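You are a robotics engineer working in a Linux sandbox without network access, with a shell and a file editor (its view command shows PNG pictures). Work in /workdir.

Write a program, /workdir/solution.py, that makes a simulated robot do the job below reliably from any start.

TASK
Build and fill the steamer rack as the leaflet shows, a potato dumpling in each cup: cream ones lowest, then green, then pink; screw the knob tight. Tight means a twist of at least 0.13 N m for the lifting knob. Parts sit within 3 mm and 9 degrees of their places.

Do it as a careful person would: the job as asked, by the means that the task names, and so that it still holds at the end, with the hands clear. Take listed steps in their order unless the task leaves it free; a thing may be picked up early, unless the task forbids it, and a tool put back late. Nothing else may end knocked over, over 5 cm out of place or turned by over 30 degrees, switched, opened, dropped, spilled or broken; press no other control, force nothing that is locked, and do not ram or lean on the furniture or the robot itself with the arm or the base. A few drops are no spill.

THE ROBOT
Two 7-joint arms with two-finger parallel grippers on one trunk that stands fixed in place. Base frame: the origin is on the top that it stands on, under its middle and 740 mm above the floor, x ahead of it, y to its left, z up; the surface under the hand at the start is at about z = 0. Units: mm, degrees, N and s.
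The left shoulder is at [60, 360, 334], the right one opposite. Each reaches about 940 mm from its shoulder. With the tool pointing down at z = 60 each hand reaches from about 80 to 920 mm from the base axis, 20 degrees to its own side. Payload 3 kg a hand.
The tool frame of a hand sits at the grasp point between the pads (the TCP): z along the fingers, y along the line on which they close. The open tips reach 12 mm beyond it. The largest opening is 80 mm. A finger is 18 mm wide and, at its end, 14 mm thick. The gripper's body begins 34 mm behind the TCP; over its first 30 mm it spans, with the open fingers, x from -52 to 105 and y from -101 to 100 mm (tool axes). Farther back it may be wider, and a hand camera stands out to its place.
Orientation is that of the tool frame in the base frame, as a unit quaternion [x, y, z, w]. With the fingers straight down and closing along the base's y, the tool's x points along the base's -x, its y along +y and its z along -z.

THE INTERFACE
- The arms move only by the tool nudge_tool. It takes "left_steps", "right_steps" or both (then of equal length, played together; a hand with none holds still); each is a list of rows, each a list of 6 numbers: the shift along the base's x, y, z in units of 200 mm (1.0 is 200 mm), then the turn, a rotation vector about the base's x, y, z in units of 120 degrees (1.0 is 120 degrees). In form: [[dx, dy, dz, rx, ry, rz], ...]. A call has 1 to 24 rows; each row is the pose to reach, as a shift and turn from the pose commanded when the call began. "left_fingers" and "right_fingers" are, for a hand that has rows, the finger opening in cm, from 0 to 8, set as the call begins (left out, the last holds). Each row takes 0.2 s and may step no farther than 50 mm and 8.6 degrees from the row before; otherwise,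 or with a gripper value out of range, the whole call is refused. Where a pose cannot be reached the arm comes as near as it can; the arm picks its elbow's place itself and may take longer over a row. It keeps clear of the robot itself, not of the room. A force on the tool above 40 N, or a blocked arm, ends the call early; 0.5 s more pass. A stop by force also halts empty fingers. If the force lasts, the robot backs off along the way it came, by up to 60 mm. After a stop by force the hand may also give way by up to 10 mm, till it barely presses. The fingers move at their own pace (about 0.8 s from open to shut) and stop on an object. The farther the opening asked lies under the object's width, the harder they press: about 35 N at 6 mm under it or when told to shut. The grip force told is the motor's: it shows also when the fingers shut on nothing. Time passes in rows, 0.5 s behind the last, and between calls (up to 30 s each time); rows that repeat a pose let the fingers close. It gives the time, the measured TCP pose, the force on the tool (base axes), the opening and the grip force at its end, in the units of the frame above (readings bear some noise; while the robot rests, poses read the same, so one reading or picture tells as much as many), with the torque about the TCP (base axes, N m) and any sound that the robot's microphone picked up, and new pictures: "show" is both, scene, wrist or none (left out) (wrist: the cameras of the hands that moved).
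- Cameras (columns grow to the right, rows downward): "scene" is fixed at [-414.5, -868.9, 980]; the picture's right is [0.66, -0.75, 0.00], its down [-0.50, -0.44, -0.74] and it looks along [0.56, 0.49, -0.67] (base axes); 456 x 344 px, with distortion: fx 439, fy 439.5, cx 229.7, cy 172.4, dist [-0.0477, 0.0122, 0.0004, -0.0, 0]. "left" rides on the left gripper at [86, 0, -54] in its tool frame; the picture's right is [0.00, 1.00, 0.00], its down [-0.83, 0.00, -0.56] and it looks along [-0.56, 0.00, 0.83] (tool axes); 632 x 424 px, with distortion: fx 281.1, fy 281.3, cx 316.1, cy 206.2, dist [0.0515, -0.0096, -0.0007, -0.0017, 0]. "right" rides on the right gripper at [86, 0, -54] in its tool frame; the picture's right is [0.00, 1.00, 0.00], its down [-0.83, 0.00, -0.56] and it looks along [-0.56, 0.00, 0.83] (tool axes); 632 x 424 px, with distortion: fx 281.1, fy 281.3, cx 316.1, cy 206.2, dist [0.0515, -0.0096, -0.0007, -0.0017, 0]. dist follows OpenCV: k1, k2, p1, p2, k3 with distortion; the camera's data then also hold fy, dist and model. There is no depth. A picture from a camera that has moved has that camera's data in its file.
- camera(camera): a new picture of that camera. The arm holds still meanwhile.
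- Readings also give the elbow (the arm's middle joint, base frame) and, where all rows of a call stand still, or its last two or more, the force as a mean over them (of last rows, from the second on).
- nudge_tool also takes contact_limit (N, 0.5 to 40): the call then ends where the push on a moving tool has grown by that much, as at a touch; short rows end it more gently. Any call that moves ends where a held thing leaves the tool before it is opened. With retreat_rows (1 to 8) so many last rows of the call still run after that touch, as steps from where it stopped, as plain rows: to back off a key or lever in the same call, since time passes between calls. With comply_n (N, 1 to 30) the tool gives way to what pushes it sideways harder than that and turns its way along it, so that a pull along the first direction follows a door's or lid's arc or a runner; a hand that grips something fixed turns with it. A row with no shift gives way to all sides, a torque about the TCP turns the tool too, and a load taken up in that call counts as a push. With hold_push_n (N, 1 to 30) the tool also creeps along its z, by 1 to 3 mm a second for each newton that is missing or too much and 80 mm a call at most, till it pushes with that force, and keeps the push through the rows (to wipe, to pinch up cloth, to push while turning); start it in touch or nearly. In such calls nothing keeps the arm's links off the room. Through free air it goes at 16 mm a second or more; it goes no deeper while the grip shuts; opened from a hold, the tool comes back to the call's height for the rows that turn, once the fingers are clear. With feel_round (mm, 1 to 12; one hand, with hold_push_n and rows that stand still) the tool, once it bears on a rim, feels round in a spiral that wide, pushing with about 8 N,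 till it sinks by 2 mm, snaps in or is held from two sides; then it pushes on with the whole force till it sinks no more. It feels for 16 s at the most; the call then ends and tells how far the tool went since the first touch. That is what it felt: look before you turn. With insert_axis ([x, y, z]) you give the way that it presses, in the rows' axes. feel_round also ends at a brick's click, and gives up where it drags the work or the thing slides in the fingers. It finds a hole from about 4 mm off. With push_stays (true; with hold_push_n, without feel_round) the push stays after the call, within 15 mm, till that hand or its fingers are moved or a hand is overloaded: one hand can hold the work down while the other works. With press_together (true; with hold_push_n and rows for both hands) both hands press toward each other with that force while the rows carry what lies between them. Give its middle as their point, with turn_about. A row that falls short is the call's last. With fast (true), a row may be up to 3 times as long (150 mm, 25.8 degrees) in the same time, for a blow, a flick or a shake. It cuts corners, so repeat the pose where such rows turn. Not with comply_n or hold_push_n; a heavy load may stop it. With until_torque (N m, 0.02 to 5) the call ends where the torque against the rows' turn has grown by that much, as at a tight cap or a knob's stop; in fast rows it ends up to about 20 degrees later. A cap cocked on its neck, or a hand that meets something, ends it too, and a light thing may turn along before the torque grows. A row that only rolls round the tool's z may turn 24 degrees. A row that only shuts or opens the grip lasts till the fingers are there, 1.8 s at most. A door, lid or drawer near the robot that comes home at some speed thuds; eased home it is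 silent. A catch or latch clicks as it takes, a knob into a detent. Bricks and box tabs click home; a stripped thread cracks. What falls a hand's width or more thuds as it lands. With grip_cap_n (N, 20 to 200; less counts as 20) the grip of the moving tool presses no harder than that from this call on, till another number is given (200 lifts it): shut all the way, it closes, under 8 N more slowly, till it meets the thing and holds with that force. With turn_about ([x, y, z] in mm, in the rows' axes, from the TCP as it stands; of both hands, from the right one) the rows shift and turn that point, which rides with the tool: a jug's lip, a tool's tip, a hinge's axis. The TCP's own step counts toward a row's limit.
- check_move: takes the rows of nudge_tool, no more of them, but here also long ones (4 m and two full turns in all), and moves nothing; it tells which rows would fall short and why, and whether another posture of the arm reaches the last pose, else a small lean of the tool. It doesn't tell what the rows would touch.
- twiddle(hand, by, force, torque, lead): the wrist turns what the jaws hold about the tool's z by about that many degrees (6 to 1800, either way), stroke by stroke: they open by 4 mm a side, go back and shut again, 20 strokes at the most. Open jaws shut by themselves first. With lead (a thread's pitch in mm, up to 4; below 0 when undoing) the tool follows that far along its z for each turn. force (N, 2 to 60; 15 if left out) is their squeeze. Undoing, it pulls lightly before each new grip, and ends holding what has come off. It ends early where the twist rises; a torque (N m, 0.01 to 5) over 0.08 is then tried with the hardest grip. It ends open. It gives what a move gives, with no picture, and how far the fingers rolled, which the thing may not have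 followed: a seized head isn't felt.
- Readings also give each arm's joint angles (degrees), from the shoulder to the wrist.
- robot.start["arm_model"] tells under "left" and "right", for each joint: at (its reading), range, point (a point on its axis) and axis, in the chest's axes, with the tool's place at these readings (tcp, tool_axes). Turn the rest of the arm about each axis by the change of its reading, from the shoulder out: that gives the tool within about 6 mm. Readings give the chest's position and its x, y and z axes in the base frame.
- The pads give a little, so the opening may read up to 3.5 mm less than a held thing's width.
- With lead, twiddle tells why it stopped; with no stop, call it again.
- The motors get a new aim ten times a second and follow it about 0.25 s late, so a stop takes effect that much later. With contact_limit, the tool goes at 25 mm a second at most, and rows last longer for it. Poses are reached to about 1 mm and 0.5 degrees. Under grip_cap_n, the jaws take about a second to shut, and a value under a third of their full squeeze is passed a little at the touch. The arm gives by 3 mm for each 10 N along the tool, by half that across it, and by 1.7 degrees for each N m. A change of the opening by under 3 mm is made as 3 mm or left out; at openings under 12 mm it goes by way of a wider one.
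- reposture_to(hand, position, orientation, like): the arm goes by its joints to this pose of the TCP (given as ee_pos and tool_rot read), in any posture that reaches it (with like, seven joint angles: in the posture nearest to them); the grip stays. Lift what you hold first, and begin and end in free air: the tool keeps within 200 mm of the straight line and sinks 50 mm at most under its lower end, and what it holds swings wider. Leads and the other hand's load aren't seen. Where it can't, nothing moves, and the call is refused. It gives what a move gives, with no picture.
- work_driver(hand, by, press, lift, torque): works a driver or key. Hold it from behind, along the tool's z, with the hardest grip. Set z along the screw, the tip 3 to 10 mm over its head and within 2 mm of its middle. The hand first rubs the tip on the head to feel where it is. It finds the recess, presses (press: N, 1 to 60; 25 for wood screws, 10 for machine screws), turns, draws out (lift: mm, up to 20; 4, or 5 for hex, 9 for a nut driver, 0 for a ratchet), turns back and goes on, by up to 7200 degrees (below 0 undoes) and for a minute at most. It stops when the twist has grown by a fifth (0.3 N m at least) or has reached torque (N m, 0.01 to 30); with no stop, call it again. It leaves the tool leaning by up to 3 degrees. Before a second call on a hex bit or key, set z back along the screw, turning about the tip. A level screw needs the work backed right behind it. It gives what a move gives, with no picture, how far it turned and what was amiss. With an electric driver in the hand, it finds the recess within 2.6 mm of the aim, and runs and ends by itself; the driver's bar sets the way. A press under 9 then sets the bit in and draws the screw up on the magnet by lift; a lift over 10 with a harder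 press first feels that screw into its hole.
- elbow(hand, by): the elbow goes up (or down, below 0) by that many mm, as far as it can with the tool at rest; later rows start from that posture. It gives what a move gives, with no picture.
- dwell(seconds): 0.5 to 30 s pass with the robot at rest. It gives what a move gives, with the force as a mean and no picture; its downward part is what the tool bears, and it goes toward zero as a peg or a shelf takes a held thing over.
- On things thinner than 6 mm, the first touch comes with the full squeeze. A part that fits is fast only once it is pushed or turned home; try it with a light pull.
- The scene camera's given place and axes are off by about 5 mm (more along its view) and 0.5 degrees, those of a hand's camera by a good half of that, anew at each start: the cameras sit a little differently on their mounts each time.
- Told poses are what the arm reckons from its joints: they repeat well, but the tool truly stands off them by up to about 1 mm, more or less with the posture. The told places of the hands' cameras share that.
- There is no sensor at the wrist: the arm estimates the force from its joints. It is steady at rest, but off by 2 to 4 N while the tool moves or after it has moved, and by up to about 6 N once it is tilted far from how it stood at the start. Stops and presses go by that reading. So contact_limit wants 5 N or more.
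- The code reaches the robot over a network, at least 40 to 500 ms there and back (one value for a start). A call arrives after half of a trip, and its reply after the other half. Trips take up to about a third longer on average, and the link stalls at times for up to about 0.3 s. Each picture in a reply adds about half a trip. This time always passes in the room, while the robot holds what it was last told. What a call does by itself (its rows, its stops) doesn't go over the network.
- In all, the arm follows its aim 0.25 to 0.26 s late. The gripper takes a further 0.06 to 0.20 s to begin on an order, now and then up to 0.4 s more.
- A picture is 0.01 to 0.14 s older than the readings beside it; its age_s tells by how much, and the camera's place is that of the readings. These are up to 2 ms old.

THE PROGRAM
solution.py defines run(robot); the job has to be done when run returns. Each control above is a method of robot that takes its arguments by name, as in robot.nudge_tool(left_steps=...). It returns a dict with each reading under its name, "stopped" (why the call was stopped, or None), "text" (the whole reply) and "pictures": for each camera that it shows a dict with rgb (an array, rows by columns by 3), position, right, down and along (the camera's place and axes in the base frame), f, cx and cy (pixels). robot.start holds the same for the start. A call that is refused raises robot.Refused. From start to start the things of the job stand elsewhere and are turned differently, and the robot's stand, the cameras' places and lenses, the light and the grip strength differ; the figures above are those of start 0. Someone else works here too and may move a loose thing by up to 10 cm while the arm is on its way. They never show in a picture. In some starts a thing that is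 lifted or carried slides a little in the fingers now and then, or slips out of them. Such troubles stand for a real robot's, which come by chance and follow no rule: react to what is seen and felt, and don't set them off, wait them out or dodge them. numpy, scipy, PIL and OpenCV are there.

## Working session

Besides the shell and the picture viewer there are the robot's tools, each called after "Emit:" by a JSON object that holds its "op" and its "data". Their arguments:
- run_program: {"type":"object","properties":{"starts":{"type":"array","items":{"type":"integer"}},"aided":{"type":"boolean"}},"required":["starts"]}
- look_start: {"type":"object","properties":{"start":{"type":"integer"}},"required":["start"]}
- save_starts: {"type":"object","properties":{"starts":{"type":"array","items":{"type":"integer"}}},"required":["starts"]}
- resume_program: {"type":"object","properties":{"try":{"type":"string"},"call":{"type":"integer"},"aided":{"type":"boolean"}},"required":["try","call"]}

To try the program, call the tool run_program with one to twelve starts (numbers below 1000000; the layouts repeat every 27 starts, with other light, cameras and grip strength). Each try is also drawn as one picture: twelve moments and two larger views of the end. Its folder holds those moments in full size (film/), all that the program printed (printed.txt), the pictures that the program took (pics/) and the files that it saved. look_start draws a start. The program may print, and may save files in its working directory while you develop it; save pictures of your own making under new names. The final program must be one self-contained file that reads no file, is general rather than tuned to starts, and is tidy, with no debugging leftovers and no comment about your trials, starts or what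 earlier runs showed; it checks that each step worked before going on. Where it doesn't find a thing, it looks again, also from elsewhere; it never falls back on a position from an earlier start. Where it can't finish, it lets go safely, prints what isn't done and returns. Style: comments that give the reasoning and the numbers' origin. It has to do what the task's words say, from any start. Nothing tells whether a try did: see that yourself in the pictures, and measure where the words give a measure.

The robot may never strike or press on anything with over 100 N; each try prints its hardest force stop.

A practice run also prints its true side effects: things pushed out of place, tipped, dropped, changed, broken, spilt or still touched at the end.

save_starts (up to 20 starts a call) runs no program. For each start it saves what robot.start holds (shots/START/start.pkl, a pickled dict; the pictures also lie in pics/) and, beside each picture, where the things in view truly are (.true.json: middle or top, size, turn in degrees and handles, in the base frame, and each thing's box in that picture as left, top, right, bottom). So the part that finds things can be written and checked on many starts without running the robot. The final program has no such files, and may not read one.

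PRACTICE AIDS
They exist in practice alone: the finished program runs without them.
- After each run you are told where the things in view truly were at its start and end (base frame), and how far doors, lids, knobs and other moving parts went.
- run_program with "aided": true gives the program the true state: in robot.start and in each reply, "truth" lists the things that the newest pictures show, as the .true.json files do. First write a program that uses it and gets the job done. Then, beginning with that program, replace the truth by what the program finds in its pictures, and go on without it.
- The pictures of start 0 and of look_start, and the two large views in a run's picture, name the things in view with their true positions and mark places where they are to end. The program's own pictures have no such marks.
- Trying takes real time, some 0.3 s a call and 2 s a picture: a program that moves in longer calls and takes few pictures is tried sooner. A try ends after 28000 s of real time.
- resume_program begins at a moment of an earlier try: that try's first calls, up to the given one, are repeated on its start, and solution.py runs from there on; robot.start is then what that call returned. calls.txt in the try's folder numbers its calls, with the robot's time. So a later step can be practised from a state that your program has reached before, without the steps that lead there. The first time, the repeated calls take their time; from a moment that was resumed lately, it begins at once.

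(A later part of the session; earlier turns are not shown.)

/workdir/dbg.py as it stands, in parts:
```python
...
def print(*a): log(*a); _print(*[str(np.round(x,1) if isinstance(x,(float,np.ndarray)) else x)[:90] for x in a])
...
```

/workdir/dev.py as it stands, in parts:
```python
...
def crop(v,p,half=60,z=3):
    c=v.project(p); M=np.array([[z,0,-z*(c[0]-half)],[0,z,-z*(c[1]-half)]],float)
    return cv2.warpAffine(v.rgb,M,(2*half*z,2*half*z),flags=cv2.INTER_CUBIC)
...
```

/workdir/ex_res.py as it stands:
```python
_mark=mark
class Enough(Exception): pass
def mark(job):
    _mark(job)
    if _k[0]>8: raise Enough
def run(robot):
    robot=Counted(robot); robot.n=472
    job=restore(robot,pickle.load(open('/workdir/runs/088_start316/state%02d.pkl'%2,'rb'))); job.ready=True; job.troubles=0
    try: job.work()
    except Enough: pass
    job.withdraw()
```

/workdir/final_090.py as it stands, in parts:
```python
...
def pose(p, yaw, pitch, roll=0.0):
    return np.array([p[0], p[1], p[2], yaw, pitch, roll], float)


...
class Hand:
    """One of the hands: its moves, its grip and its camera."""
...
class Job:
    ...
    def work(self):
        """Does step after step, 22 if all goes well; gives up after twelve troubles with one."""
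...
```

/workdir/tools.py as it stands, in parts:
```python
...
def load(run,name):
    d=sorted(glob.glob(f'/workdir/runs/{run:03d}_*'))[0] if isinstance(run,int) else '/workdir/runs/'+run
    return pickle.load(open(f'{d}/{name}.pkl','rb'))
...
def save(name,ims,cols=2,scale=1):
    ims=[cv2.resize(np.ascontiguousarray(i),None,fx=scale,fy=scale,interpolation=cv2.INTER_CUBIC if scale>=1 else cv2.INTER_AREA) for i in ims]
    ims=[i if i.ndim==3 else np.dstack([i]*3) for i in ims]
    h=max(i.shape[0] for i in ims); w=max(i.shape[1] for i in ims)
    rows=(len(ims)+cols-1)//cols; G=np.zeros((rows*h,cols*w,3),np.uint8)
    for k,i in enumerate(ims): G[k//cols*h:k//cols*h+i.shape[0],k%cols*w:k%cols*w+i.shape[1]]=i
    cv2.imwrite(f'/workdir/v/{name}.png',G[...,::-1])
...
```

```bash
cd /workdir && python3 - <<'E'
from PIL import Image, ImageDraw
ns=[37,43,50,54,59,74,78,81,85,88,92,95]
sheet=Image.new('RGB',(4*420,3*282))
for i,n in enumerate(ns):
    im=Image.open(f'runs/090_start331/pics/{n:03d}_right.png').convert('RGB').resize((420,282))
    ImageDraw.Draw(im).text((5,5),str(n),fill=(255,255,0))
    sheet.paste(im,((i%4)*420,(i//4)*282))
sheet.save('v/a.png')
E
sed -n 48,95p runs/090_start331/calls.txt | tr '\n' ';'; sed -n '/    def stand_rack/,/    def plan_part/p' solution.py
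```

```text
48 84.3 s nudge_tool;49 86.1 s nudge_tool;50 88.0 s nudge_tool;51 90.2 s nudge_tool;52 92.1 s nudge_tool;53 93.8 s nudge_tool;54 94.3 s check_move;55 97.4 s nudge_tool;56 97.6 s check_move;57 97.9 s check_move;58 100.0 s nudge_tool;59 100.2 s camera;60 101.0 s check_move;61 102.7 s nudge_tool;62 102.9 s camera;63 103.9 s check_move;64 106.0 s nudge_tool;65 106.2 s camera;66 106.5 s check_move;67 108.2 s nudge_tool;68 108.4 s camera;69 108.8 s check_move;70 110.5 s nudge_tool;71 110.7 s camera;72 112.8 s check_move;73 114.6 s nudge_tool;74 114.8 s camera;75 115.2 s check_move;76 118.3 s nudge_tool;77 118.6 s camera;78 119.0 s check_move;79 121.9 s nudge_tool;80 122.1 s camera;81 122.4 s check_move;82 125.3 s nudge_tool;83 125.5 s camera;84 131.6 s check_move;85 135.9 s nudge_tool;86 140.0 s nudge_tool;87 141.3 s nudge_tool;88 141.5 s camera;89 141.9 s check_move;90 146.2 s nudge_tool;91 150.3 s nudge_tool;92 151.6 s nudge_tool;93 151.8 s camera;94 152.2 s check_move;95 156.1 s nudge_tool;    def stand_rack(self, shut_in=()):
        """Takes the rack by the top of its post to a free spot where it stands well, and
        away from the things that it shuts in."""
        hand, rack = self.hand, self.rack
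        others = Room([c for thing in self.things for c in thing.columns()] + self.board, self.leaflet)
        spots = [at_height(SHOULDER, 0) + out * heading(way)
                 for out in range(345, 410, 10) for way in range(5, 50, 3)]

        def blocked(spot):
            return others.gap(np.linspace(rack.post, spot, 12)[1:], 150).min() < FOOT_R + 4

        def merit(spot):
            free = min(others.gap(spot[None], 150)[0] - TRAY_R, 45)
            return (free + 3 * min(free - 8, 0) - 30 * blocked(spot) - apart(spot, rack.post) / 5
                    - abs(apart(spot, SHOULDER) - 370) / 4
                    + sum(min(apart(spot, thing.at), 190) for thing in shut_in))

        spot = max(spots, key=merit)
        turn = wrap(bearing(spot - SHOULDER) - rack.yaw, 90)
        height = max(POST_SHOULDER - 6, rack.seat + 13)
        # Near the shoulder only a leaning hand leaves the elbow enough room.
        for pitch in (0, -25, -45):
            grip, margin = best_of(poses_for(at_height(rack.post, height), TCP,
                                             rack.yaw + np.arange(-270, 271, 90), pitch),
                                   self.room(), HAND_BODY, 60, 8)
            if margin > 4:
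                break
        self.open_to(40)
        self.travel(lifted(grip, OVER_POST - height), OVER_POST - height)
        if apart(self.find_rack(hand.look()), rack.post) > 6:
            raise Trouble("the rack has been moved")
        hand.go(grip, stride=10, contact_limit=10)
        hand.fingers(0)
        if not 8 < hand.opening < 12:
            raise Trouble("the fingers missed the post")
        # The arm gives by 3 to 5 mm under the rack's weight.
        over = 40 * blocked(spot)
        there = pose(at_height(spot, height + 10), grip[3] + turn, pitch)
        hand.go(lifted(hand.pose, 10), stride=3)
        hand.go(lifted(hand.pose, over), lifted(there, over), there, stride=8)
        rack.move_to(spot, rack.yaw + turn)
        hand.shift(np.outer([2, 4, 6, 8, 10, 10], -UP))
        self.let_go()
        self.find_post()

    # ------------------------------------------------------------ taking

    def plan_part(self, thing, grips, room=None):
```

View /workdir/v/a.png

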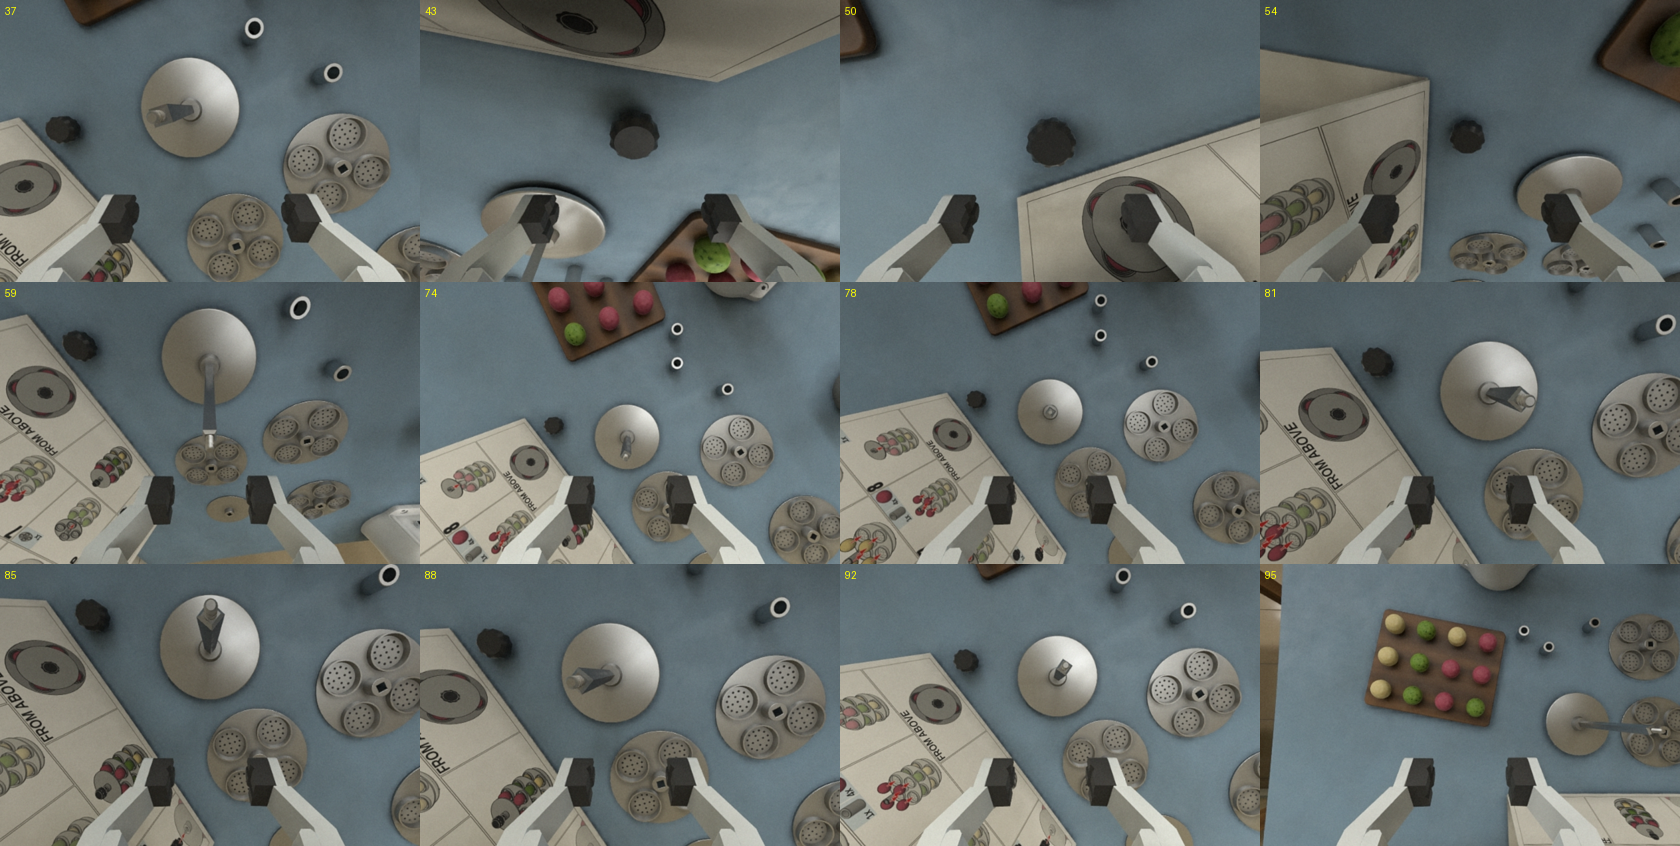

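```bash
cd /workdir && awk '$4!="check_move"{n++; if(n>=56&&n<=76) print n, $0}' runs/090_start331/calls.txt; sed -n '/^class Hand/,/^class Hold/p' solution.py | sed -n 1,175p
```

```text
56 79 121.9 s nudge_tool
57 80 122.1 s camera
58 82 125.3 s nudge_tool
59 83 125.5 s camera
60 85 135.9 s nudge_tool
61 86 140.0 s nudge_tool
62 87 141.3 s nudge_tool
63 88 141.5 s camera
64 90 146.2 s nudge_tool
65 91 150.3 s nudge_tool
66 92 151.6 s nudge_tool
67 93 151.8 s camera
68 95 156.1 s nudge_tool
69 96 156.3 s camera
70 98 162.9 s nudge_tool
71 99 165.6 s nudge_tool
72 100 166.9 s nudge_tool
73 101 167.1 s camera
74 103 171.5 s nudge_tool
75 104 175.4 s nudge_tool
76 105 176.7 s elbow
class Hand:
    """One of the hands: its moves, its grip and its camera."""

    def __init__(self, robot, side):
        self.robot, self.side = robot, side
        self.pose = np.zeros(6)
        self.note(robot.start)
        # The camera's place and rotation vector in the tool's frame; calibration corrects them.
        picture, to_tool = robot.start["pictures"][side], axes_of(self.pose).T
        axes = to_tool @ np.column_stack([picture["right"], picture["down"], picture["along"]])
        self.mount = np.r_[to_tool @ (picture["position"] - self.pose[:3]),
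                           Rotation.from_matrix(axes).as_rotvec(degrees=True)]

    def note(self, reply):
        """Takes in the readings of a reply."""
        axes = Rotation.from_quat(reply[self.side + "_tool_rot"]).as_matrix()
        self.pose = pose_from(reply[self.side + "_ee_pos"], axes, self.pose[3])
        self.opening = reply[self.side + "_width"]
        self.elbow, self.joints = reply[self.side + "_elbow"], reply[self.side + "_joint angles"]
        return reply

    def nudge(self, poses, opening=None, **options):
        """One call through these poses; tells why it was stopped, if it was."""
        rows = {self.side + "_steps": rows_for(self.pose, np.array(poses))}
        if opening is not None:
            rows[self.side + "_fingers"] = float(np.clip(opening / 10, 0, 8))
        reply = self.note(self.robot.nudge_tool(**rows, **options))
        return reply["stopped"] or ("the arm touched something" if "leant" in reply["text"] else None)

    def follow(self, waypoints, stride=45.0, **options):
        """Goes through the waypoints and comes to rest; tells why it was stopped, if it was."""
        steps = steps_along([self.pose, *waypoints], stride)
        steps = np.vstack([steps, steps[-1], steps[-1]])
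        # Twenty rows keep the turn of a call under half a revolution.
        for part in np.array_split(steps, int(np.ceil(len(steps) / 20))):
            stopped = self.nudge(part, **options)
            if stopped:
                return stopped
            if np.linalg.norm((part[-1] - self.pose)[:3]) > 6 or abs(part[-1] - self.pose)[3:].max() > 4:
                return "out of reach"
        return None

    def go(self, *waypoints, **options):
        stopped = self.follow(waypoints, **options)
        if stopped:
            raise Trouble(f"a move was cut short: {stopped}")

    def shift(self, offsets, **options):
        """One call of plain shifts. Turns by tenths of a degree would only wind up the
        friction in the wrist, so fine moves leave them out."""
        return self.nudge([self.pose + np.r_[offset, 0, 0, 0] for offset in offsets], **options)

    def point(self, held):
        """Where this point of the tool's frame is now."""
        return self.pose[:3] + axes_of(self.pose) @ held

    def centre(self, held, goal, within):
        """Brings a point of the tool's frame to the goal. The joints stick and slip by
        up to a millimetre, so this takes some tries."""
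        for _ in range(8):
            miss = goal - self.point(held)
            if np.hypot(*miss[:2]) < within and abs(miss[2]) < 1.0:
                break
            self.shift([0.8 * miss] * 3)

    def feel_down(self, depth, limit=6.0, stride=2.0):
        """Goes slowly down by up to `depth`; tells whether it met something."""
        count = min(int(abs(depth) / stride) + 1, 23)
        stopped = self.shift(np.outer(np.minimum(np.arange(1, count + 2), count), -UP * depth / count),
                             contact_limit=limit)
        if stopped and "force" not in stopped and "held" not in stopped:
            raise Trouble(f"a move was cut short: {stopped}")
        return bool(stopped)

    def steady_grip(self):
        """The grip force once the fingers have settled; a single reading scatters by 0.4 N."""
        self.robot.dwell(seconds=0.5)
        return np.mean([self.note(self.robot.dwell(seconds=0.5))[self.side + "_grasp_force"]
                        for _ in range(4)])

    def fingers(self, opening):
        self.nudge([self.pose] * 3, opening=opening)

    def look(self):
        picture = self.robot.camera(camera=self.side)["pictures"][self.side]
        return View(picture, self.pose, self.mount, self.opening)

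    def in_sight(self, distance):
        """The point of the tool's frame that lies this far ahead of the camera."""
        return self.mount[:3] + distance * turned(self.mount[3:])[:, 2]

    def aimed_at(self, point, distance, yaw, pitch):
        """The pose whose camera has this point in the middle of its picture."""
        return poses_for(point, self.in_sight(distance), [yaw], pitch)[0]

    def reaches(self, waypoints):
        """Whether the arm, as it stands, can follow the waypoints without meeting itself."""
        steps = steps_along([self.pose, *waypoints], 20)
        steps = steps[np.unique(np.linspace(0, len(steps) - 1, 24).round().astype(int))]
        reply = self.robot.check_move(**{self.side + "_steps": rows_for(self.pose, steps)})
        return "fall short" not in reply["text"]

    def raise_elbow(self):
        """The elbow tends to sink sideways, which takes the wrist off the planned way."""
        if posture(self.pose[None])[1][0, 2] - self.elbow[2] > 7:
            self.note(self.robot.elbow(hand=self.side, by=300))

    def go_home(self):
        """Goes by the joints, from high above everything, to where the arm stands at ease."""
        self.note(self.robot.reposture_to(
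            hand=self.side, position=HOME[:3].tolist(), like=HOME_JOINTS,
            orientation=Rotation.from_matrix(axes_of(HOME)).as_quat().tolist()))
        self.pose[3] = wrap(self.pose[3])

    def unwind(self, room):
        """The first and third joints can wind up against each other till one meets its limit."""
        if abs(self.joints[2]) > 35:
            self.travel(HOME, room)
            self.go_home()

    def ways_to(self, goal, room, load, margin, spare):
        """Ways to the goal, the lowest first, that keep the hand and its load `margin` clear of
        everything and the joints `spare` degrees off their limits, but for the first stretch
        straight up and the last one straight down."""
        points = np.vstack([hand_points(self.opening), load])

        def is_clear(poses):
            # Above 42 mm they also miss a loose thing that has been moved unseen.
            lowest = poses[:, 2] + (axes_of(poses)[:, 2] @ points.T).min(1)
            clear = (lowest >= 42) & (posture(poses)[0] >= spare)
            clear[clear] = room.clearance(poses[clear], points, margin + 1) >= margin
            return clear

        def clear_above(q):
            poses = (lifted(q, dz) for dz in range(0, 300, 10))
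            return next((above for above in poses if is_clear(above[None])[0]), None)

        def raised(q, z, out):
            return pose(at_height(q, z) + out * heading(bearing(q[:3] - SHOULDER)), *q[3:])

        first, last = clear_above(self.pose), clear_above(goal)
        if first is None or last is None:
            return
        # A bulge keeps the elbow off its limits: outward near the shoulder, inward far from it.
        bulges = [(0, 0, 0)] + [(a * size, size, b * size) for size in (70, -70, 140, -140)
                                for a, b in ((0, 0), (1, 0), (0, 1))]
        for top, outs in product(np.arange(max(first[2], last[2]), 520, 30), bulges):
            way = [first, *(raised(q, top, out)
                            for q, out in zip((first, (first + last) / 2, last), outs)), last]
            steps = steps_along(way, 20)
            if is_clear(steps[::4]).all() and is_clear(steps).all():
                yield way

    def way_to(self, goal, room, load, onward):
        """The roomiest way that also lets the hand go `onward` straight down from the goal."""
        for margin, spare in ((15, 5), (10, 3), (6, 0.6), (3, 0.6)):
            for way in islice(self.ways_to(goal, room, load, margin, spare), 6):
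                if self.reaches(way + [lifted(goal, -onward)]):
                    return way
        return None

    def unfold(self, room):
        """Folded up near its shoulder, the arm may be unable to lift without meeting itself.
        It then edges to where the joints have more to spare."""
        edges = np.vstack([np.pad(ring(20, 8, 8), ((0, 0), (0, 3))), np.outer([12, -12], np.eye(6)[3])])
        for _ in range(6):
            if self.pose[2] > POST_TOP + 100 or self.reaches([lifted(self.pose, 50)]):
                return
            poses = self.pose + edges[room.clearance(self.pose + edges, hand_points(self.opening)) > 1]
            poses = sorted(poses, key=lambda q: -posture(np.array([q, lifted(q, 80)]))[0].sum())
            self.follow(list(islice((q for q in poses if self.reaches([q])), 1)), stride=8.0)

    def travel(self, goal, room, load=NO_LOAD, onward=0.0):
        self.raise_elbow()
        way = self.way_to(goal, room, load, onward)
```

```bash
cd /workdir && awk '$4=="camera"{n++; if(n>=12&&n<=16) print n, $0}' runs/090_start331/calls.txt; awk '$4=="camera"{n++} n>=13 && n<=14' runs/090_start331/calls.txt | tr '\n' ';'; cat res.sh mk.sh
```

```text
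12 43 72.3 s camera
13 47 80.6 s camera
14 59 100.2 s camera
15 62 102.9 s camera
16 65 106.2 s camera
47 80.6 s camera;48 84.3 s nudge_tool;49 86.1 s nudge_tool;50 88.0 s nudge_tool;51 90.2 s nudge_tool;52 92.1 s nudge_tool;53 93.8 s nudge_tool;54 94.3 s check_move;55 97.4 s nudge_tool;56 97.6 s check_move;57 97.9 s check_move;58 100.0 s nudge_tool;59 100.2 s camera;60 101.0 s check_move;61 102.7 s nudge_tool;#!/bin/bash
# res.sh RUN K TROUBLES STEPS CALL [extra]: dev build that resumes at state K of RUN and does so many marks
cd /workdir; cat > ex_res.py <<EOT
_mark=mark
class Enough(Exception): pass
def mark(job):
    _mark(job)
    if _k[0]>$4: raise Enough
def run(robot):
    robot=Counted(robot); robot.n=$5
    job=restore(robot,pickle.load(open('/workdir/runs/$1/state%02d.pkl'%$2,'rb'))); job.ready=True; job.troubles=$3
    try: job.work()
    except Enough: pass
    job.withdraw()
EOT
./mk.sh dbg.py $6 ex_res.py
#!/bin/bash
# mk.sh [extra files]: solution.py = src + extras
cd /workdir; python - "$@" <<'PY'
import glob,sys
parts=[open(f).read().rstrip('\n')+'\n' for f in sorted(glob.glob('src/[0-9]*.py'))+sys.argv[1:]]
open('solution.py','w').write('\n\n'.join(parts))
PY
python -m py_compile solution.py
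```

```bash
cd /workdir && cat > solution.py <<'E'
def run(robot):
    print(robot.start["text"][:900])
    robot.camera(camera="scene"); robot.camera(camera="right")
E
sed -n '/    def travel(self, goal, room/,/^class /p' final_090.py | head -40; sed -n '/    def find_post/,/    def stand_rack/p' final_090.py; sed -n '/    def room(self/,/    def is_stray/p' final_090.py;  sed -n '/    def let_go/,/    def survey/p' final_090.py
```

```text
    def travel(self, goal, room, load=NO_LOAD, onward=0.0):
        self.raise_elbow()
        way = self.way_to(goal, room, load, onward)
        if way is None:
            # The arm may be caught in an odd posture. Going by the joints sinks 50 mm at most.
            self.follow([lifted(self.pose, max(350 - self.pose[2], 0))], stride=28.0)
            if self.pose[2] > POST_TOP + 100:
                self.go_home()
            way = self.way_to(goal, room, load, onward)
        if way is None:
            raise NoWay("there is no clear way")
        for leg in (way, [goal]) if way[-1][2] > goal[2] else (way,):
            self.go(*leg, stride=28.0 if len(load) else 45.0)
            self.raise_elbow()


# ---------------------------------------------------------------- what is where

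# Each kind of thing as columns: radius and height.
SHAPES = {"tray": [(TRAY_R, CUP_TOP), (HUB_R, HUB_TOP)], "lid": [(LID_R, PLATE), (HUB_R, LID_TOP)],
          "tube": [(TUBE_R, TUBE_H)], "knob": [(KNOB_R, KNOB_H)],
          **{colour: [(DUMPLING_R, 22), (17, 26), (11, DUMPLING_H)] for colour in COLOURS}}


def body_of(kind):
    """Points on and in a thing, from its middle."""
    half = SHAPES[kind][-1][1] / 2
    outline = PROFILES.get(kind) or [(r, z - half) for r, top in SHAPES[kind] for z in (0, top)]
    return np.vstack([ring(share * radius, z, int(share * radius) + 4)
                      for share in (0.2, 0.6, 1) for radius, z in outline])


class Thing:
    def find_post(self):
        """Measures the post's top from three sides; from straight above it hardly shows."""
        hand, rack = self.hand, self.rack
        for _ in range(2):
            middle = self.eye_at(at_height(rack.post, max(272, rack.seat + 116)), -25)
            views = []
            for way in (-100, 0, 100):
                self.travel(middle + np.r_[27 * heading(middle[3] + way), 0, 0, 0])
                views.append(hand.look())
            post = fit_post(views, rack.post, rack.seat)
            if post and apart(post[0], rack.post) < 4:
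                # Dumplings mirrored in the post slant its edges by up to 6 degrees, so the
                # yaw of the bare post holds till the rack is moved.
                rack.post = post[0]
                if not (rack.parts and rack.gauged):
                    rack.move_to(*post, sure=len(rack.parts) < 2)
                return
            rack.post = self.find_rack(self.look_down_on_rack())
        # Little of it shows above the last tube. The rim will do till the stud is seen in a hole.
        if not rack.parts:
            raise Trouble("the post was not found")

    def find_rack(self, view):
        """The middle of the rack's uppermost rim, in a view from above it."""
        found = [at for _, at in find_discs(view, self.table, self.rack.rims, 0.45)
                 if apart(at, self.rack.post) < 130]
        if not found:
            raise Trouble("the rack is not where it was")
        return at_height(found[0], 0)

    def look_down_on_rack(self):
        """A view from straight above the rack, which is followed if it has been moved."""
        rack = self.rack
        for _ in range(3):
            self.travel(self.eye_at(at_height(rack.post, 400), -32))
            view = self.hand.look()
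            middle = self.find_rack(view)
            if apart(middle, rack.post) < 6:
                return view
            rack.post = middle
        raise Trouble("the rack does not keep still")

    # ------------------------------------------------------------ the foot

    def stand_rack(self, shut_in=()):
    def room(self, without=(), growth=0.0, rims=True):
        """The obstacles as they are, or as they will be once the rack has grown by so much.
        The cups' rims are left out for poses that are laid out just above them."""
        rack = self.rack
        columns = [c for thing in self.things if thing not in without for c in thing.columns()]
        if rack.post is not None:
            columns += rack.columns(rims)
            if growth:
                columns.append([*rack.post[:2], TRAY_R, rack.seat + growth])
            if self.rack_in_doubt:
                # Someone may have moved it by 100 mm.
                columns.append([*rack.post[:2], TRAY_R + 100, POST_TOP])
        return Room(columns + self.board, self.leaflet, self.shunned)

    def travel(self, goal, onward=0.0):
        self.goal = lifted(goal, -onward)
        self.hand.travel(goal, self.room(), self.hold.points() if self.hold else NO_LOAD, onward)

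    def is_stray(self, thing):
    def let_go(self):
        self.open_to(self.wide)
        self.hold, self.threaded = None, False

    # ------------------------------------------------------------ looking

    def survey(self):
```

Emit:
{"op": "resume_program", "data": {"try": "090_start331", "call": 55}}

```text
start 331: the program ran to its end; ended at 98 s after 2 calls; force stops 1, the hardest at 40 N; side effects: steam foot is still touched; picture: runs/091_start331/film.png
truly, at the start (base frame, mm): steamer foot middle [393.0, -225.0, 94.0], turned -108.0 degrees; plain dumpling middle [223.0, -590.0, 25.0], turned -101.0 degrees; plain dumpling middle [365.0, -617.0, 25.0], turned -101.0 degrees; plain dumpling middle [294.0, -603.0, 25.0], turned -101.0 degrees; plain dumpling middle [249.0, -456.0, 25.0], turned -101.0 degrees; steamer tray middle [267.0, -36.0, 9.0], turned -89.0 degrees; spacer tube middle [273.0, -258.0, 14.0], turned -66.0 degrees; spinach dumpling middle [378.0, -550.0, 25.0], turned -101.0 degrees; spinach dumpling middle [404.0, -417.0, 25.0], turned -101.0 degrees; spinach dumpling middle [236.0, -523.0, 25.0], turned -101.0 degrees; spinach dumpling middle [307.0, -537.0, 25.0], turned -101.0 degrees; steamer tray middle [455.0, -20.0, 9.0], turned -103.0 degrees; spacer tube middle [221.0, -159.0, 14.0], turned -110.0 degrees; beet dumpling middle [320.0, -470.0, 25.0], turned -101.0 degrees; beet dumpling middle [391.0, -484.0, 25.0], turned -101.0 degrees; beet dumpling middle [262.0, -389.0, 25.0], turned -101.0 degrees
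truly, at the end (base frame, mm): steamer foot middle [438.0, -193.0, 94.0], turned -70.0 degrees; plain dumpling middle [223.0, -590.0, 25.0], turned -101.0 degrees; plain dumpling middle [365.0, -617.0, 25.0], turned -101.0 degrees; plain dumpling middle [294.0, -603.0, 25.0], turned -101.0 degrees; plain dumpling middle [249.0, -456.0, 25.0], turned -101.0 degrees; steamer tray middle [267.0, -36.0, 9.0], turned -89.0 degrees; spacer tube middle [273.0, -258.0, 14.0], turned -66.0 degrees; spinach dumpling middle [378.0, -550.0, 25.0], turned -101.0 degrees; spinach dumpling middle [404.0, -417.0, 25.0], turned -101.0 degrees; spinach dumpling middle [236.0, -523.0, 25.0], turned -101.0 degrees; spinach dumpling middle [307.0, -537.0, 25.0], turned -101.0 degrees; steamer tray middle [455.0, -20.0, 9.0], turned -103.0 degrees; spacer tube middle [221.0, -159.0, 14.0], turned -110.0 degrees; beet dumpling middle [320.0, -470.0, 25.0], turned -101.0 degrees; beet dumpling middle [391.0, -484.0, 25.0], turned -101.0 degrees; beet dumpling middle [262.0, -389.0, 25.0], turned -101.0 degrees
t: 97.4
left_ee_pos: [379.6, 480.3, 499.8]
left_tool_rot: [0.0, 1.0, 0.0, 0.0]
left_wrist_force: [1.8, 0.9, 0.2]
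left_moment: [-0.22, 0.14, -0.02]
left_width: 80.0
left_grasp_force: 0.1
left_joint angles: [13.8, -43.0, -22.6, 129.1, -15.2, 91.5, -3.6]
left_elbow: [-87.8, 429.0, 617.1]
right_ee_pos: [455.3, -207.9, 203.5]
right_tool_rot: [-0.448, 0.867, -0.101, -0.193]
right_wrist_force: [-1.6, -0.3, 2.0]
right_moment: [0.11, -0.13, 0.18]
right_width: 40.0
right_grasp_force: 0.5
right_joint angles: [8.9, 2.2, 16.9, 134.3, -13.7, 66.7, -20.7]
right_elbow: [146.2, -322.1, 646.9]
right joints allow a turn about the tool's z of: [140.0, -180.0]
chest position: [0.1, 0.2, 334.1]
chest axes: [[1.0, 0.0, 0.0], [0.0, 1.0, 0.0], [0.0, 0.0, 1.0]]
stops so far: 1, the hardest at 40 N
stopped in row 12 (right hand): the force on the tool passed its limit at 40 N (the readings are from after the stop)
```

```bash
cd /workdir && cp solution.py probe331.py && cp final_090.py solution.py && md5sum solution.py && ls -dt runs/* | head -2
```

```text
13cce3ea5ab7033e9ffacf5805bd0fd8  solution.py
runs/091_start331
runs/090_start333
```

```bash
cd /workdir; ls runs/091_start331/pics | tail -6; python3 - <<'E'
from PIL import Image
import glob
fs=[sorted(glob.glob('runs/091_start331/pics/*_scene.png'))[-1],sorted(glob.glob('runs/091_start331/pics/*_right.png'))[-1]]
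a=Image.open(fs[0]).convert('RGB').resize((912,688),Image.LANCZOS); b=Image.open(fs[1]).convert('RGB')
s=Image.new('RGB',(912+632,688)); s.paste(a,(0,0)); s.paste(b,(912,0)); s.save('v/a.png'); print(fs)
E
sed -n '/^def hand_points/,/^def /p;/^class Room/,/^def /p' final_090.py | head -110; sed -n '/^class Rack/,/^class /p' final_090.py | head -90; grep -n "OVER_POST =" -B2 final_090.py
```

```text
072_scene.json
072_scene.png
073_right.json
073_right.png
['runs/091_start331/pics/072_scene.png', 'runs/091_start331/pics/073_right.png']
def hand_points(opening):
    fingers = [prism([(low[0], low[2]), (high[0], low[2]), (high[0], high[2]), (low[0], high[2])],
                     low[1], high[1], 6.5) for low, high in finger_boxes(opening)]
    return np.vstack(fingers + [HAND_BODY])


SHOULDER = np.array([60.0, -360.0, 334.0])
LAST_JOINT = np.radians(np.arange(-204, 115, 4.0))


def posture(poses):
class Room:
    """What the arm has to miss: upright columns (x, y, radius, top), the leaning leaflet and
    the back wall. As nothing overhangs, a clear pose can be reached and left straight from above."""

    def __init__(self, columns, leaflet, shunned=()):
        # The bases of both arms, and the foot and the pole of the mast between them.
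        robot = [[60, -360, 85, 400], [60, 360, 95, 700], [0, 0, 85, 125], [-10, 0, 30, 900]]
        self.columns = np.array([*robot, *columns], float)
        self.leaflet, self.shunned = leaflet, shunned

    def gap(self, points, enough, own_base=True):
        """Each point's distance from the nearest obstacle but the table, up to `enough`."""
        gap = np.minimum(BACK_WALL - points[:, 0], float(enough))
        low, high = points.min(0) - enough, points.max(0) + enough
        for x, y, radius, top in self.columns[0 if own_base else 1:]:
            if top > low[2] and low[0] - radius < x < high[0] + radius \
                    and low[1] - radius < y < high[1] + radius:
                side, over = np.hypot(points[:, 0] - x, points[:, 1] - y) - radius, points[:, 2] - top
                gap = np.minimum(gap, np.where((side > 0) & (over > 0), np.hypot(side, over),
                                               np.maximum(side, over)))
        if self.leaflet is not None:
            # It leans back by 30 degrees or more and is under 300 mm high.
            middle, back, half = self.leaflet
            behind, along = (points - middle) @ back, (points - middle) @ np.cross(UP, back)
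            gap = np.minimum(gap, np.max([0.5 * points[:, 2] - 0.87 * behind, abs(along) - half,
                                          points[:, 2] - 300], 0))
        return gap

    def outlines(self):
        """Each obstacle as points round it, as far as it lies under a surveying camera."""
        for x, y, radius, top in self.columns:
            yield np.vstack([ring(radius + 2, z, 24) for z in (0, min(top, 250))]) + [x, y, 0]
        if self.leaflet is not None:
            middle, back, half = self.leaflet
            yield np.array([middle + behind * back + side * (half + 6) * np.cross(UP, back) + z * UP
                            for behind, z in ((-6, 0), (150, 260), (250, 0)) for side in (1, -1)])

    def clearance(self, poses, points, enough=12.0):
        """For each pose, the least gap of these points of the tool's frame and of the forearm;
        far below zero where the arm does not reach."""
        out = np.full(len(poses), -99.0)
        if not len(poses):
            return out
        spare, elbows, wrists, sides = posture(poses)
        for k in np.flatnonzero(spare > 0.5):
            axes = axes_of(poses[k])
            # Wrist and forearm as balls of 62 mm; the side piece stands out to 130 mm.
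            neck = poses[k, :3] - np.outer([190, 230], axes[:, 2])
            forearm = np.linspace(wrists[k], elbows[k], 9)[:5]
            links = np.vstack([neck, forearm, forearm + 35 * sides[k], forearm + 70 * sides[k]])
            # Where the wrist is sideways is less sure than where the hand is, so its gap counts less.
            arm = (self.gap(links, 62 + 4 * enough, own_base=False).min() - 62) / 4
            out[k] = min(arm, links[:, 2].min() - 62,
                         self.gap(points @ axes.T + poses[k, :3], enough).min())
        return out


YAWS = np.arange(-170, 270, 5.0)


def poses_for(point, held, yaws, pitch):
class Rack:
    """The foot and what sits on its post."""

    def __init__(self):
        # The post's place and yaw, and where it stood when that yaw was known for sure.
        self.post, self.yaw, self.gauged_at = None, 0.0, None
        self.parts = []
        # The top tray: its turn from the post's yaw and which of its cups are filled.
        self.twist, self.filled = 0.0, set()
        self.tight = False

    @property
    def seat(self):
        """The height at which the next part comes to rest."""
        return COLLAR_TOP + sum(SHAPES[kind][-1][1] for kind in self.parts)

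    @property
    def floor(self):
        """The height of the top tray's underside."""
        return COLLAR_TOP + STOREY * (self.parts.count("tray") - 1)

    @property
    def colour(self):
        """The colour that belongs on the top tray."""
        return COLOURS[self.parts.count("tray") - 1]

    @property
    def next(self):
        """The kind of thing that the leaflet asks for next; None when all is done."""
        if self.parts[-1:] == ["tube"] and len(self.filled) < 4:
            return self.colour
        return None if self.tight else (STACK + ["twist"])[len(self.parts)]

    @property
    def rims(self):
        """Radius and height of the disc that is the rack's outline from above, and of the
        next one, which may be on already."""
        rims = {"top": (TRAY_R, self.floor + PLATE) if self.parts else (FOOT_R, FOOT_RIM)}
        return {**rims, "next": (TRAY_R, self.seat + PLATE)} if self.next == "tray" else rims

    @property
    def gauged(self):
        return self.gauged_at is not None and apart(self.post, self.gauged_at) < 4

    def lacks(self, kind):
        """How many things of this kind have yet to go onto the rack."""
        if kind not in COLOURS:
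            return STACK.count(kind) - self.parts.count(kind)
        ahead = COLOURS.index(kind) + 1 - self.parts.count("tray")
        return 4 - len(self.filled) if ahead == 0 else 4 * (ahead > 0)

    def stands_well(self, leeway):
        """Whether all four cups can be filled. A cup that points at the shoulder cannot, so
        a face of the post has to; and nearer than 340 mm the elbow is at its end."""
        return (abs(apart(self.post, SHOULDER) - 380) < 40 * leeway
                and abs(wrap(self.yaw - bearing(self.post - SHOULDER), 90)) < 10 * leeway)

    def cups(self):
        return at_height(self.post, self.floor) + CUPS @ spin(self.yaw + self.twist).T

    def move_to(self, post, yaw, sure=True):
        self.post, self.gauged_at = post, post if sure else None
        self.yaw += wrap(yaw - self.yaw, 90)

    def columns(self, rims=True):
        middle = list(self.post[:2])
        corners = self.post + ring(POST_HALF, 0, 4) @ spin(self.yaw + 45).T
        columns = [middle + [3, POST_TOP], middle + [POST_HALF, POST_SHOULDER + 1],
                   middle + [HUB_R, self.seat], middle + [FOOT_R, FOOT_RIM + 6],
                   *[[*corner[:2], 2.1, POST_SHOULDER + 1] for corner in corners]]
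        if self.parts:
            columns.append(middle + [TRAY_R, self.floor + (CUP_TOP if rims else PLATE)])
            for cup in self.cups()[sorted(self.filled)]:
                columns += Thing(COLOURS[0], cup + (PLATE + 1) * UP).columns()
        if "lid" in self.parts:
            columns.append(middle + [LID_R, LID_RIM])
        if "knob" in self.parts:
            columns.append(middle + [KNOB_R, POST_TOP + KNOB_H])
        return columns


class Hold:
1462-WELL_SQUARED = 1.2
1463-# From this height of the TCP, all that hangs from the hand passes over the post.
1464:OVER_POST = 225.0
```

View /workdir/v/a.png

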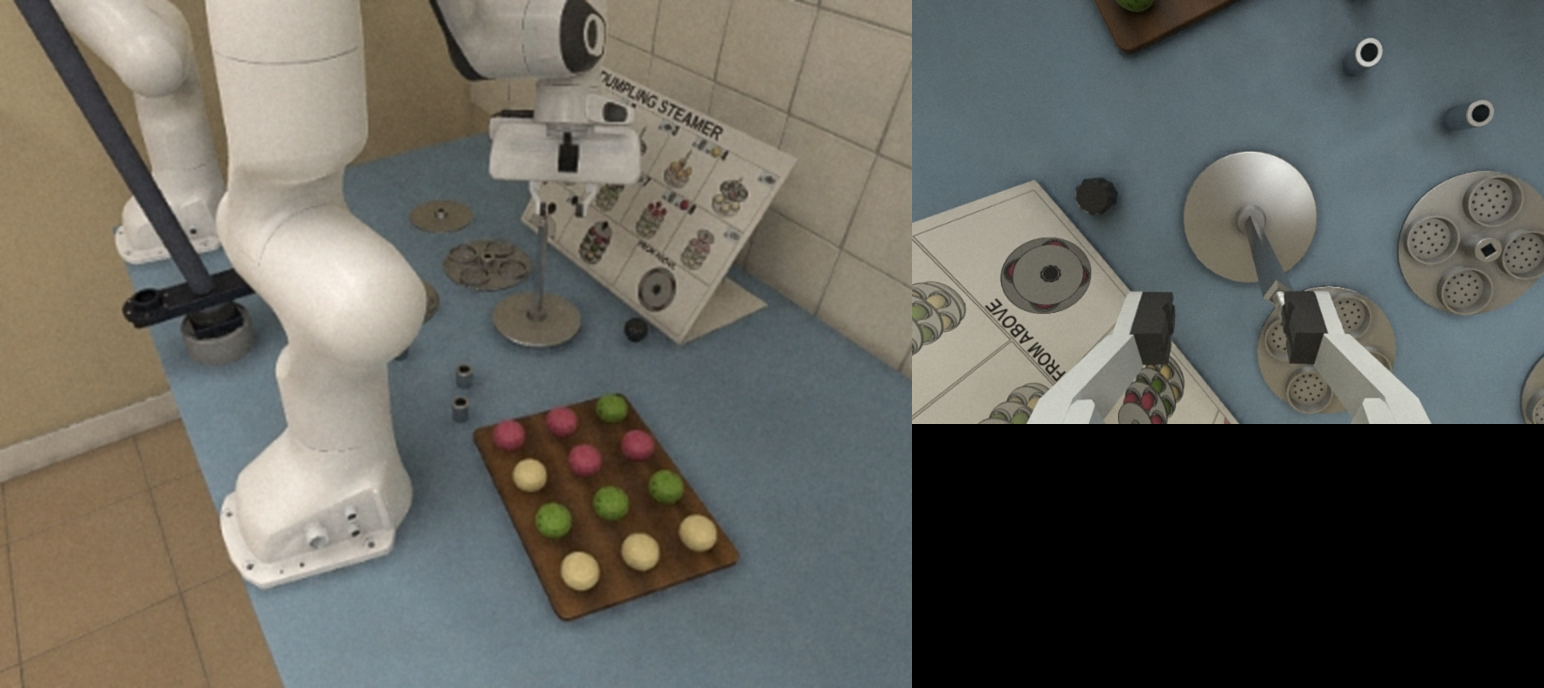

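```bash
cd /workdir && cat > ex_331.py <<'E'
_nudge=Hand.nudge
_on=[False]
def nudge(self,poses,opening=None,**o):
    before=self.pose.copy()
    r=_nudge(self,poses,opening,**o)
    if _on[0]:
        np.set_printoptions(precision=1,suppress=True,linewidth=200)
        print('from',before,'to',np.array(poses)[-1],'got',self.pose,'open',self.opening,'rows',len(poses),r)
        if r: print(np.array(poses))
    return r
Hand.nudge=nudge
class Enough(Exception): pass
_sr=Job.stand_rack
def stand_rack(self,shut_in=()):
    _on[0]=True; print('post',self.rack.post,self.rack.yaw)
    try: _sr(self,shut_in)
    except Trouble as t: print(t)
    print('post',self.rack.post,self.rack.yaw)
    raise Enough
Job.stand_rack=stand_rack
def run(robot):
    try: Job(robot).work()
    except Enough: pass
E
cat final_090.py ex_331.py > solution.py
```

```text
(no output)
```

Emit:
{"op": "run_program", "data": {"starts": [331], "aided": true}}

```text
start 331: the program ran to its end; ended at 97 s after 61 calls; force stops 0; side effects: none; picture: runs/092_start331/film.png
truly, at the start (base frame, mm): steamer foot middle [393.0, -225.0, 94.0], turned -108.0 degrees; plain dumpling middle [223.0, -590.0, 25.0], turned -101.0 degrees; plain dumpling middle [365.0, -617.0, 25.0], turned -101.0 degrees; plain dumpling middle [294.0, -603.0, 25.0], turned -101.0 degrees; plain dumpling middle [249.0, -456.0, 25.0], turned -101.0 degrees; steamer tray middle [267.0, -36.0, 9.0], turned -89.0 degrees; spacer tube middle [273.0, -258.0, 14.0], turned -66.0 degrees; spinach dumpling middle [378.0, -550.0, 25.0], turned -101.0 degrees; spinach dumpling middle [404.0, -417.0, 25.0], turned -101.0 degrees; spinach dumpling middle [236.0, -523.0, 25.0], turned -101.0 degrees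; spinach dumpling middle [307.0, -537.0, 25.0], turned -101.0 degrees; steamer tray middle [455.0, -20.0, 9.0], turned -103.0 degrees; spacer tube middle [221.0, -159.0, 14.0], turned -110.0 degrees; beet dumpling middle [320.0, -470.0, 25.0], turned -101.0 degrees; beet dumpling middle [391.0, -484.0, 25.0], turned -101.0 degrees; beet dumpling middle [262.0, -389.0, 25.0], turned -101.0 degrees
truly, at the end (base frame, mm): steamer foot middle [403.0, -234.0, 94.0], turned -70.0 degrees; plain dumpling middle [223.0, -590.0, 25.0], turned -101.0 degrees; plain dumpling middle [365.0, -617.0, 25.0], turned -101.0 degrees; plain dumpling middle [294.0, -603.0, 25.0], turned -101.0 degrees; plain dumpling middle [249.0, -456.0, 25.0], turned -101.0 degrees; steamer tray middle [267.0, -36.0, 9.0], turned -89.0 degrees; spacer tube middle [273.0, -258.0, 14.0], turned -66.0 degrees; spinach dumpling middle [378.0, -550.0, 25.0], turned -101.0 degrees; spinach dumpling middle [404.0, -417.0, 25.0], turned -101.0 degrees; spinach dumpling middle [236.0, -523.0, 25.0], turned -101.0 degrees; spinach dumpling middle [307.0, -537.0, 25.0], turned -101.0 degrees; steamer tray middle [455.0, -20.0, 9.0], turned -103.0 degrees; spacer tube middle [221.0, -159.0, 14.0], turned -110.0 degrees; beet dumpling middle [320.0, -470.0, 25.0], turned -101.0 degrees; beet dumpling middle [391.0, -484.0, 25.0], turned -101.0 degrees; beet dumpling middle [262.0, -389.0, 25.0], turned -101.0 degrees
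post [ 393.14197013 -224.91397197    0.        ] -18.032665273508442
from [ 534.2 -324.3  126.4   69.8   -0.     0. ] to [ 534.2 -324.3  126.4   69.8   -0.     0. ] got [ 534.2 -324.3  126.4   69.8   -0.     0. ] open 40.0 rows 3 None
from [ 534.2 -324.3  126.4   69.8   -0.     0. ] to [ 393.1 -224.9  225.    72.     0.     0. ] got [ 393.1 -224.6  225.5   72.    -0.2    0.1] open 40.0 rows 9 None
from [ 393.1 -224.6  225.5   72.    -0.2    0.1] to [ 393.1 -224.9  168.    72.     0.     0. ] got [ 392.9 -224.8  168.1   72.    -0.2    0.3] open 40.0 rows 8 None
from [ 392.9 -224.8  168.1   72.    -0.2    0.3] to [ 392.9 -224.8  168.1   72.    -0.2    0.3] got [ 393.  -224.8  168.2   72.2   -0.2    0.1] open 9.9 rows 3 None
from [ 393.  -224.8  168.2   72.2   -0.2    0.1] to [ 393.  -224.8  178.2   72.2   -0.2    0.1] got [ 393.5 -225.1  177.7   72.    -0.3    0.2] open 9.9 rows 6 None
from [ 393.5 -225.1  177.7   72.    -0.3    0.2] to [ 403.  -235.2  178.   110.     0.     0. ] got [ 403.2 -235.3  177.7  109.6    0.2   -0.1] open 9.9 rows 7 None
from [ 403.2 -235.3  177.7  109.6    0.2   -0.1] to [ 403.2 -235.3  167.7  109.6    0.2   -0.1] got [ 402.7 -235.1  168.4  110.1    0.2   -0.1] open 9.9 rows 6 None
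from [ 402.7 -235.1  168.4  110.1    0.2   -0.1] to [ 402.7 -235.1  168.4  110.1    0.2   -0.1] got [ 402.6 -235.1  168.3  110.1    0.2   -0.1] open 39.9 rows 3 None
from [ 402.6 -235.1  168.3  110.1    0.2   -0.1] to [ 454.  -208.   185.8   55.   -25.     0. ] got [ 453.9 -208.   185.4   54.8  -25.    -0.3] open 39.9 rows 13 None
from [ 453.9 -208.   185.4   54.8  -25.    -0.3] to [ 450.4 -166.8  185.8   55.   -25.     0. ] got [ 450.4 -166.9  185.5   55.1  -25.1    0.3] open 39.9 rows 5 None
from [ 450.4 -166.9  185.5   55.1  -25.1    0.3] to [ 410.5 -177.5  185.8   55.   -25.     0. ] got [ 410.5 -177.8  186.2   54.8  -24.9   -0.2] open 39.9 rows 5 None
post [ 402.6 -233.9    0. ] 20.228180561916595
```

```bash
cd /workdir && cp final_090.py solution.py && md5sum solution.py
```

```text
13cce3ea5ab7033e9ffacf5805bd0fd8  solution.py
```

```bash
cd /workdir && cat > solution.py <<'E'
def run(robot):
    robot.camera(camera="scene"); robot.camera(camera="right")
E
```

```text
(no output)
```

Emit:
{"op": "resume_program", "data": {"try": "090_start331", "call": 53}}

```text
start 331: the program ran to its end; ended at 95 s after 2 calls; force stops 0; side effects: none; picture: runs/093_start331/film.png
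truly, at the start (base frame, mm): steamer foot middle [393.0, -225.0, 94.0], turned -108.0 degrees; plain dumpling middle [223.0, -590.0, 25.0], turned -101.0 degrees; plain dumpling middle [365.0, -617.0, 25.0], turned -101.0 degrees; plain dumpling middle [294.0, -603.0, 25.0], turned -101.0 degrees; plain dumpling middle [249.0, -456.0, 25.0], turned -101.0 degrees; steamer tray middle [267.0, -36.0, 9.0], turned -89.0 degrees; spacer tube middle [273.0, -258.0, 14.0], turned -66.0 degrees; spinach dumpling middle [378.0, -550.0, 25.0], turned -101.0 degrees; spinach dumpling middle [404.0, -417.0, 25.0], turned -101.0 degrees; spinach dumpling middle [236.0, -523.0, 25.0], turned -101.0 degrees; spinach dumpling middle [307.0, -537.0, 25.0], turned -101.0 degrees; steamer tray middle [455.0, -20.0, 9.0], turned -103.0 degrees; spacer tube middle [221.0, -159.0, 14.0], turned -110.0 degrees; beet dumpling middle [320.0, -470.0, 25.0], turned -101.0 degrees; beet dumpling middle [391.0, -484.0, 25.0], turned -101.0 degrees; beet dumpling middle [262.0, -389.0, 25.0], turned -101.0 degrees
truly, at the end (base frame, mm): steamer foot middle [403.0, -235.0, 94.0], turned -70.0 degrees; plain dumpling middle [223.0, -590.0, 25.0], turned -101.0 degrees; plain dumpling middle [365.0, -617.0, 25.0], turned -101.0 degrees; plain dumpling middle [294.0, -603.0, 25.0], turned -101.0 degrees; plain dumpling middle [249.0, -456.0, 25.0], turned -101.0 degrees; steamer tray middle [267.0, -36.0, 9.0], turned -89.0 degrees; spacer tube middle [273.0, -258.0, 14.0], turned -66.0 degrees; spinach dumpling middle [378.0, -550.0, 25.0], turned -101.0 degrees; spinach dumpling middle [404.0, -417.0, 25.0], turned -101.0 degrees; spinach dumpling middle [236.0, -523.0, 25.0], turned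 -101.0 degrees; spinach dumpling middle [307.0, -537.0, 25.0], turned -101.0 degrees; steamer tray middle [455.0, -20.0, 9.0], turned -103.0 degrees; spacer tube middle [221.0, -159.0, 14.0], turned -110.0 degrees; beet dumpling middle [320.0, -470.0, 25.0], turned -101.0 degrees; beet dumpling middle [391.0, -484.0, 25.0], turned -101.0 degrees; beet dumpling middle [262.0, -389.0, 25.0], turned -101.0 degrees
```

```bash
cd /workdir && cp final_090.py solution.py && md5sum solution.py && python3 - <<'E'
from PIL import Image, ImageDraw
import glob, json, os
# For the starts whose end was hidden: the hand camera's last high view before each next storey.
rows=[]
for s in (332,336,329,333):
    fs=sorted(glob.glob(f'runs/090_start{s}/pics/*_right.json'), key=lambda f:int(os.path.basename(f).split('_')[0]))
    z=[json.load(open(f))['position'][2] for f in fs]
    pick=[i for i in range(1,len(fs)-1) if 390<z[i]<410 and z[i+1]<260]
    print(s,[(os.path.basename(fs[i])[:4],int(z[i+1])) for i in pick])
    rows.append([fs[i] for i in pick[-3:]]+[fs[-1]])
sheet=Image.new('RGB',(4*400,4*300))
for r,row in enumerate(rows):
    for c,f in enumerate(row):
        im=Image.open(f.replace('.json','.png')).convert('RGB')
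        if c<3: im=im.crop((196,116,436,296))
        im=im.resize((400,300),Image.LANCZOS)
        ImageDraw.Draw(im).text((5,5),f.split('/')[1][-3:]+' '+os.path.basename(f)[:4],fill=(255,255,0))
        sheet.paste(im,(c*400,r*300))
sheet.save('v/a.png')
E
```

```text
13cce3ea5ab7033e9ffacf5805bd0fd8  solution.py
332 [('350_', 161), ('554_', 207), ('776_', 252)]
336 [('360_', 168), ('574_', 214)]
329 [('363_', 161), ('570_', 207), ('842_', 252)]
333 [('443_', 158), ('642_', 203), ('929_', 249)]
```

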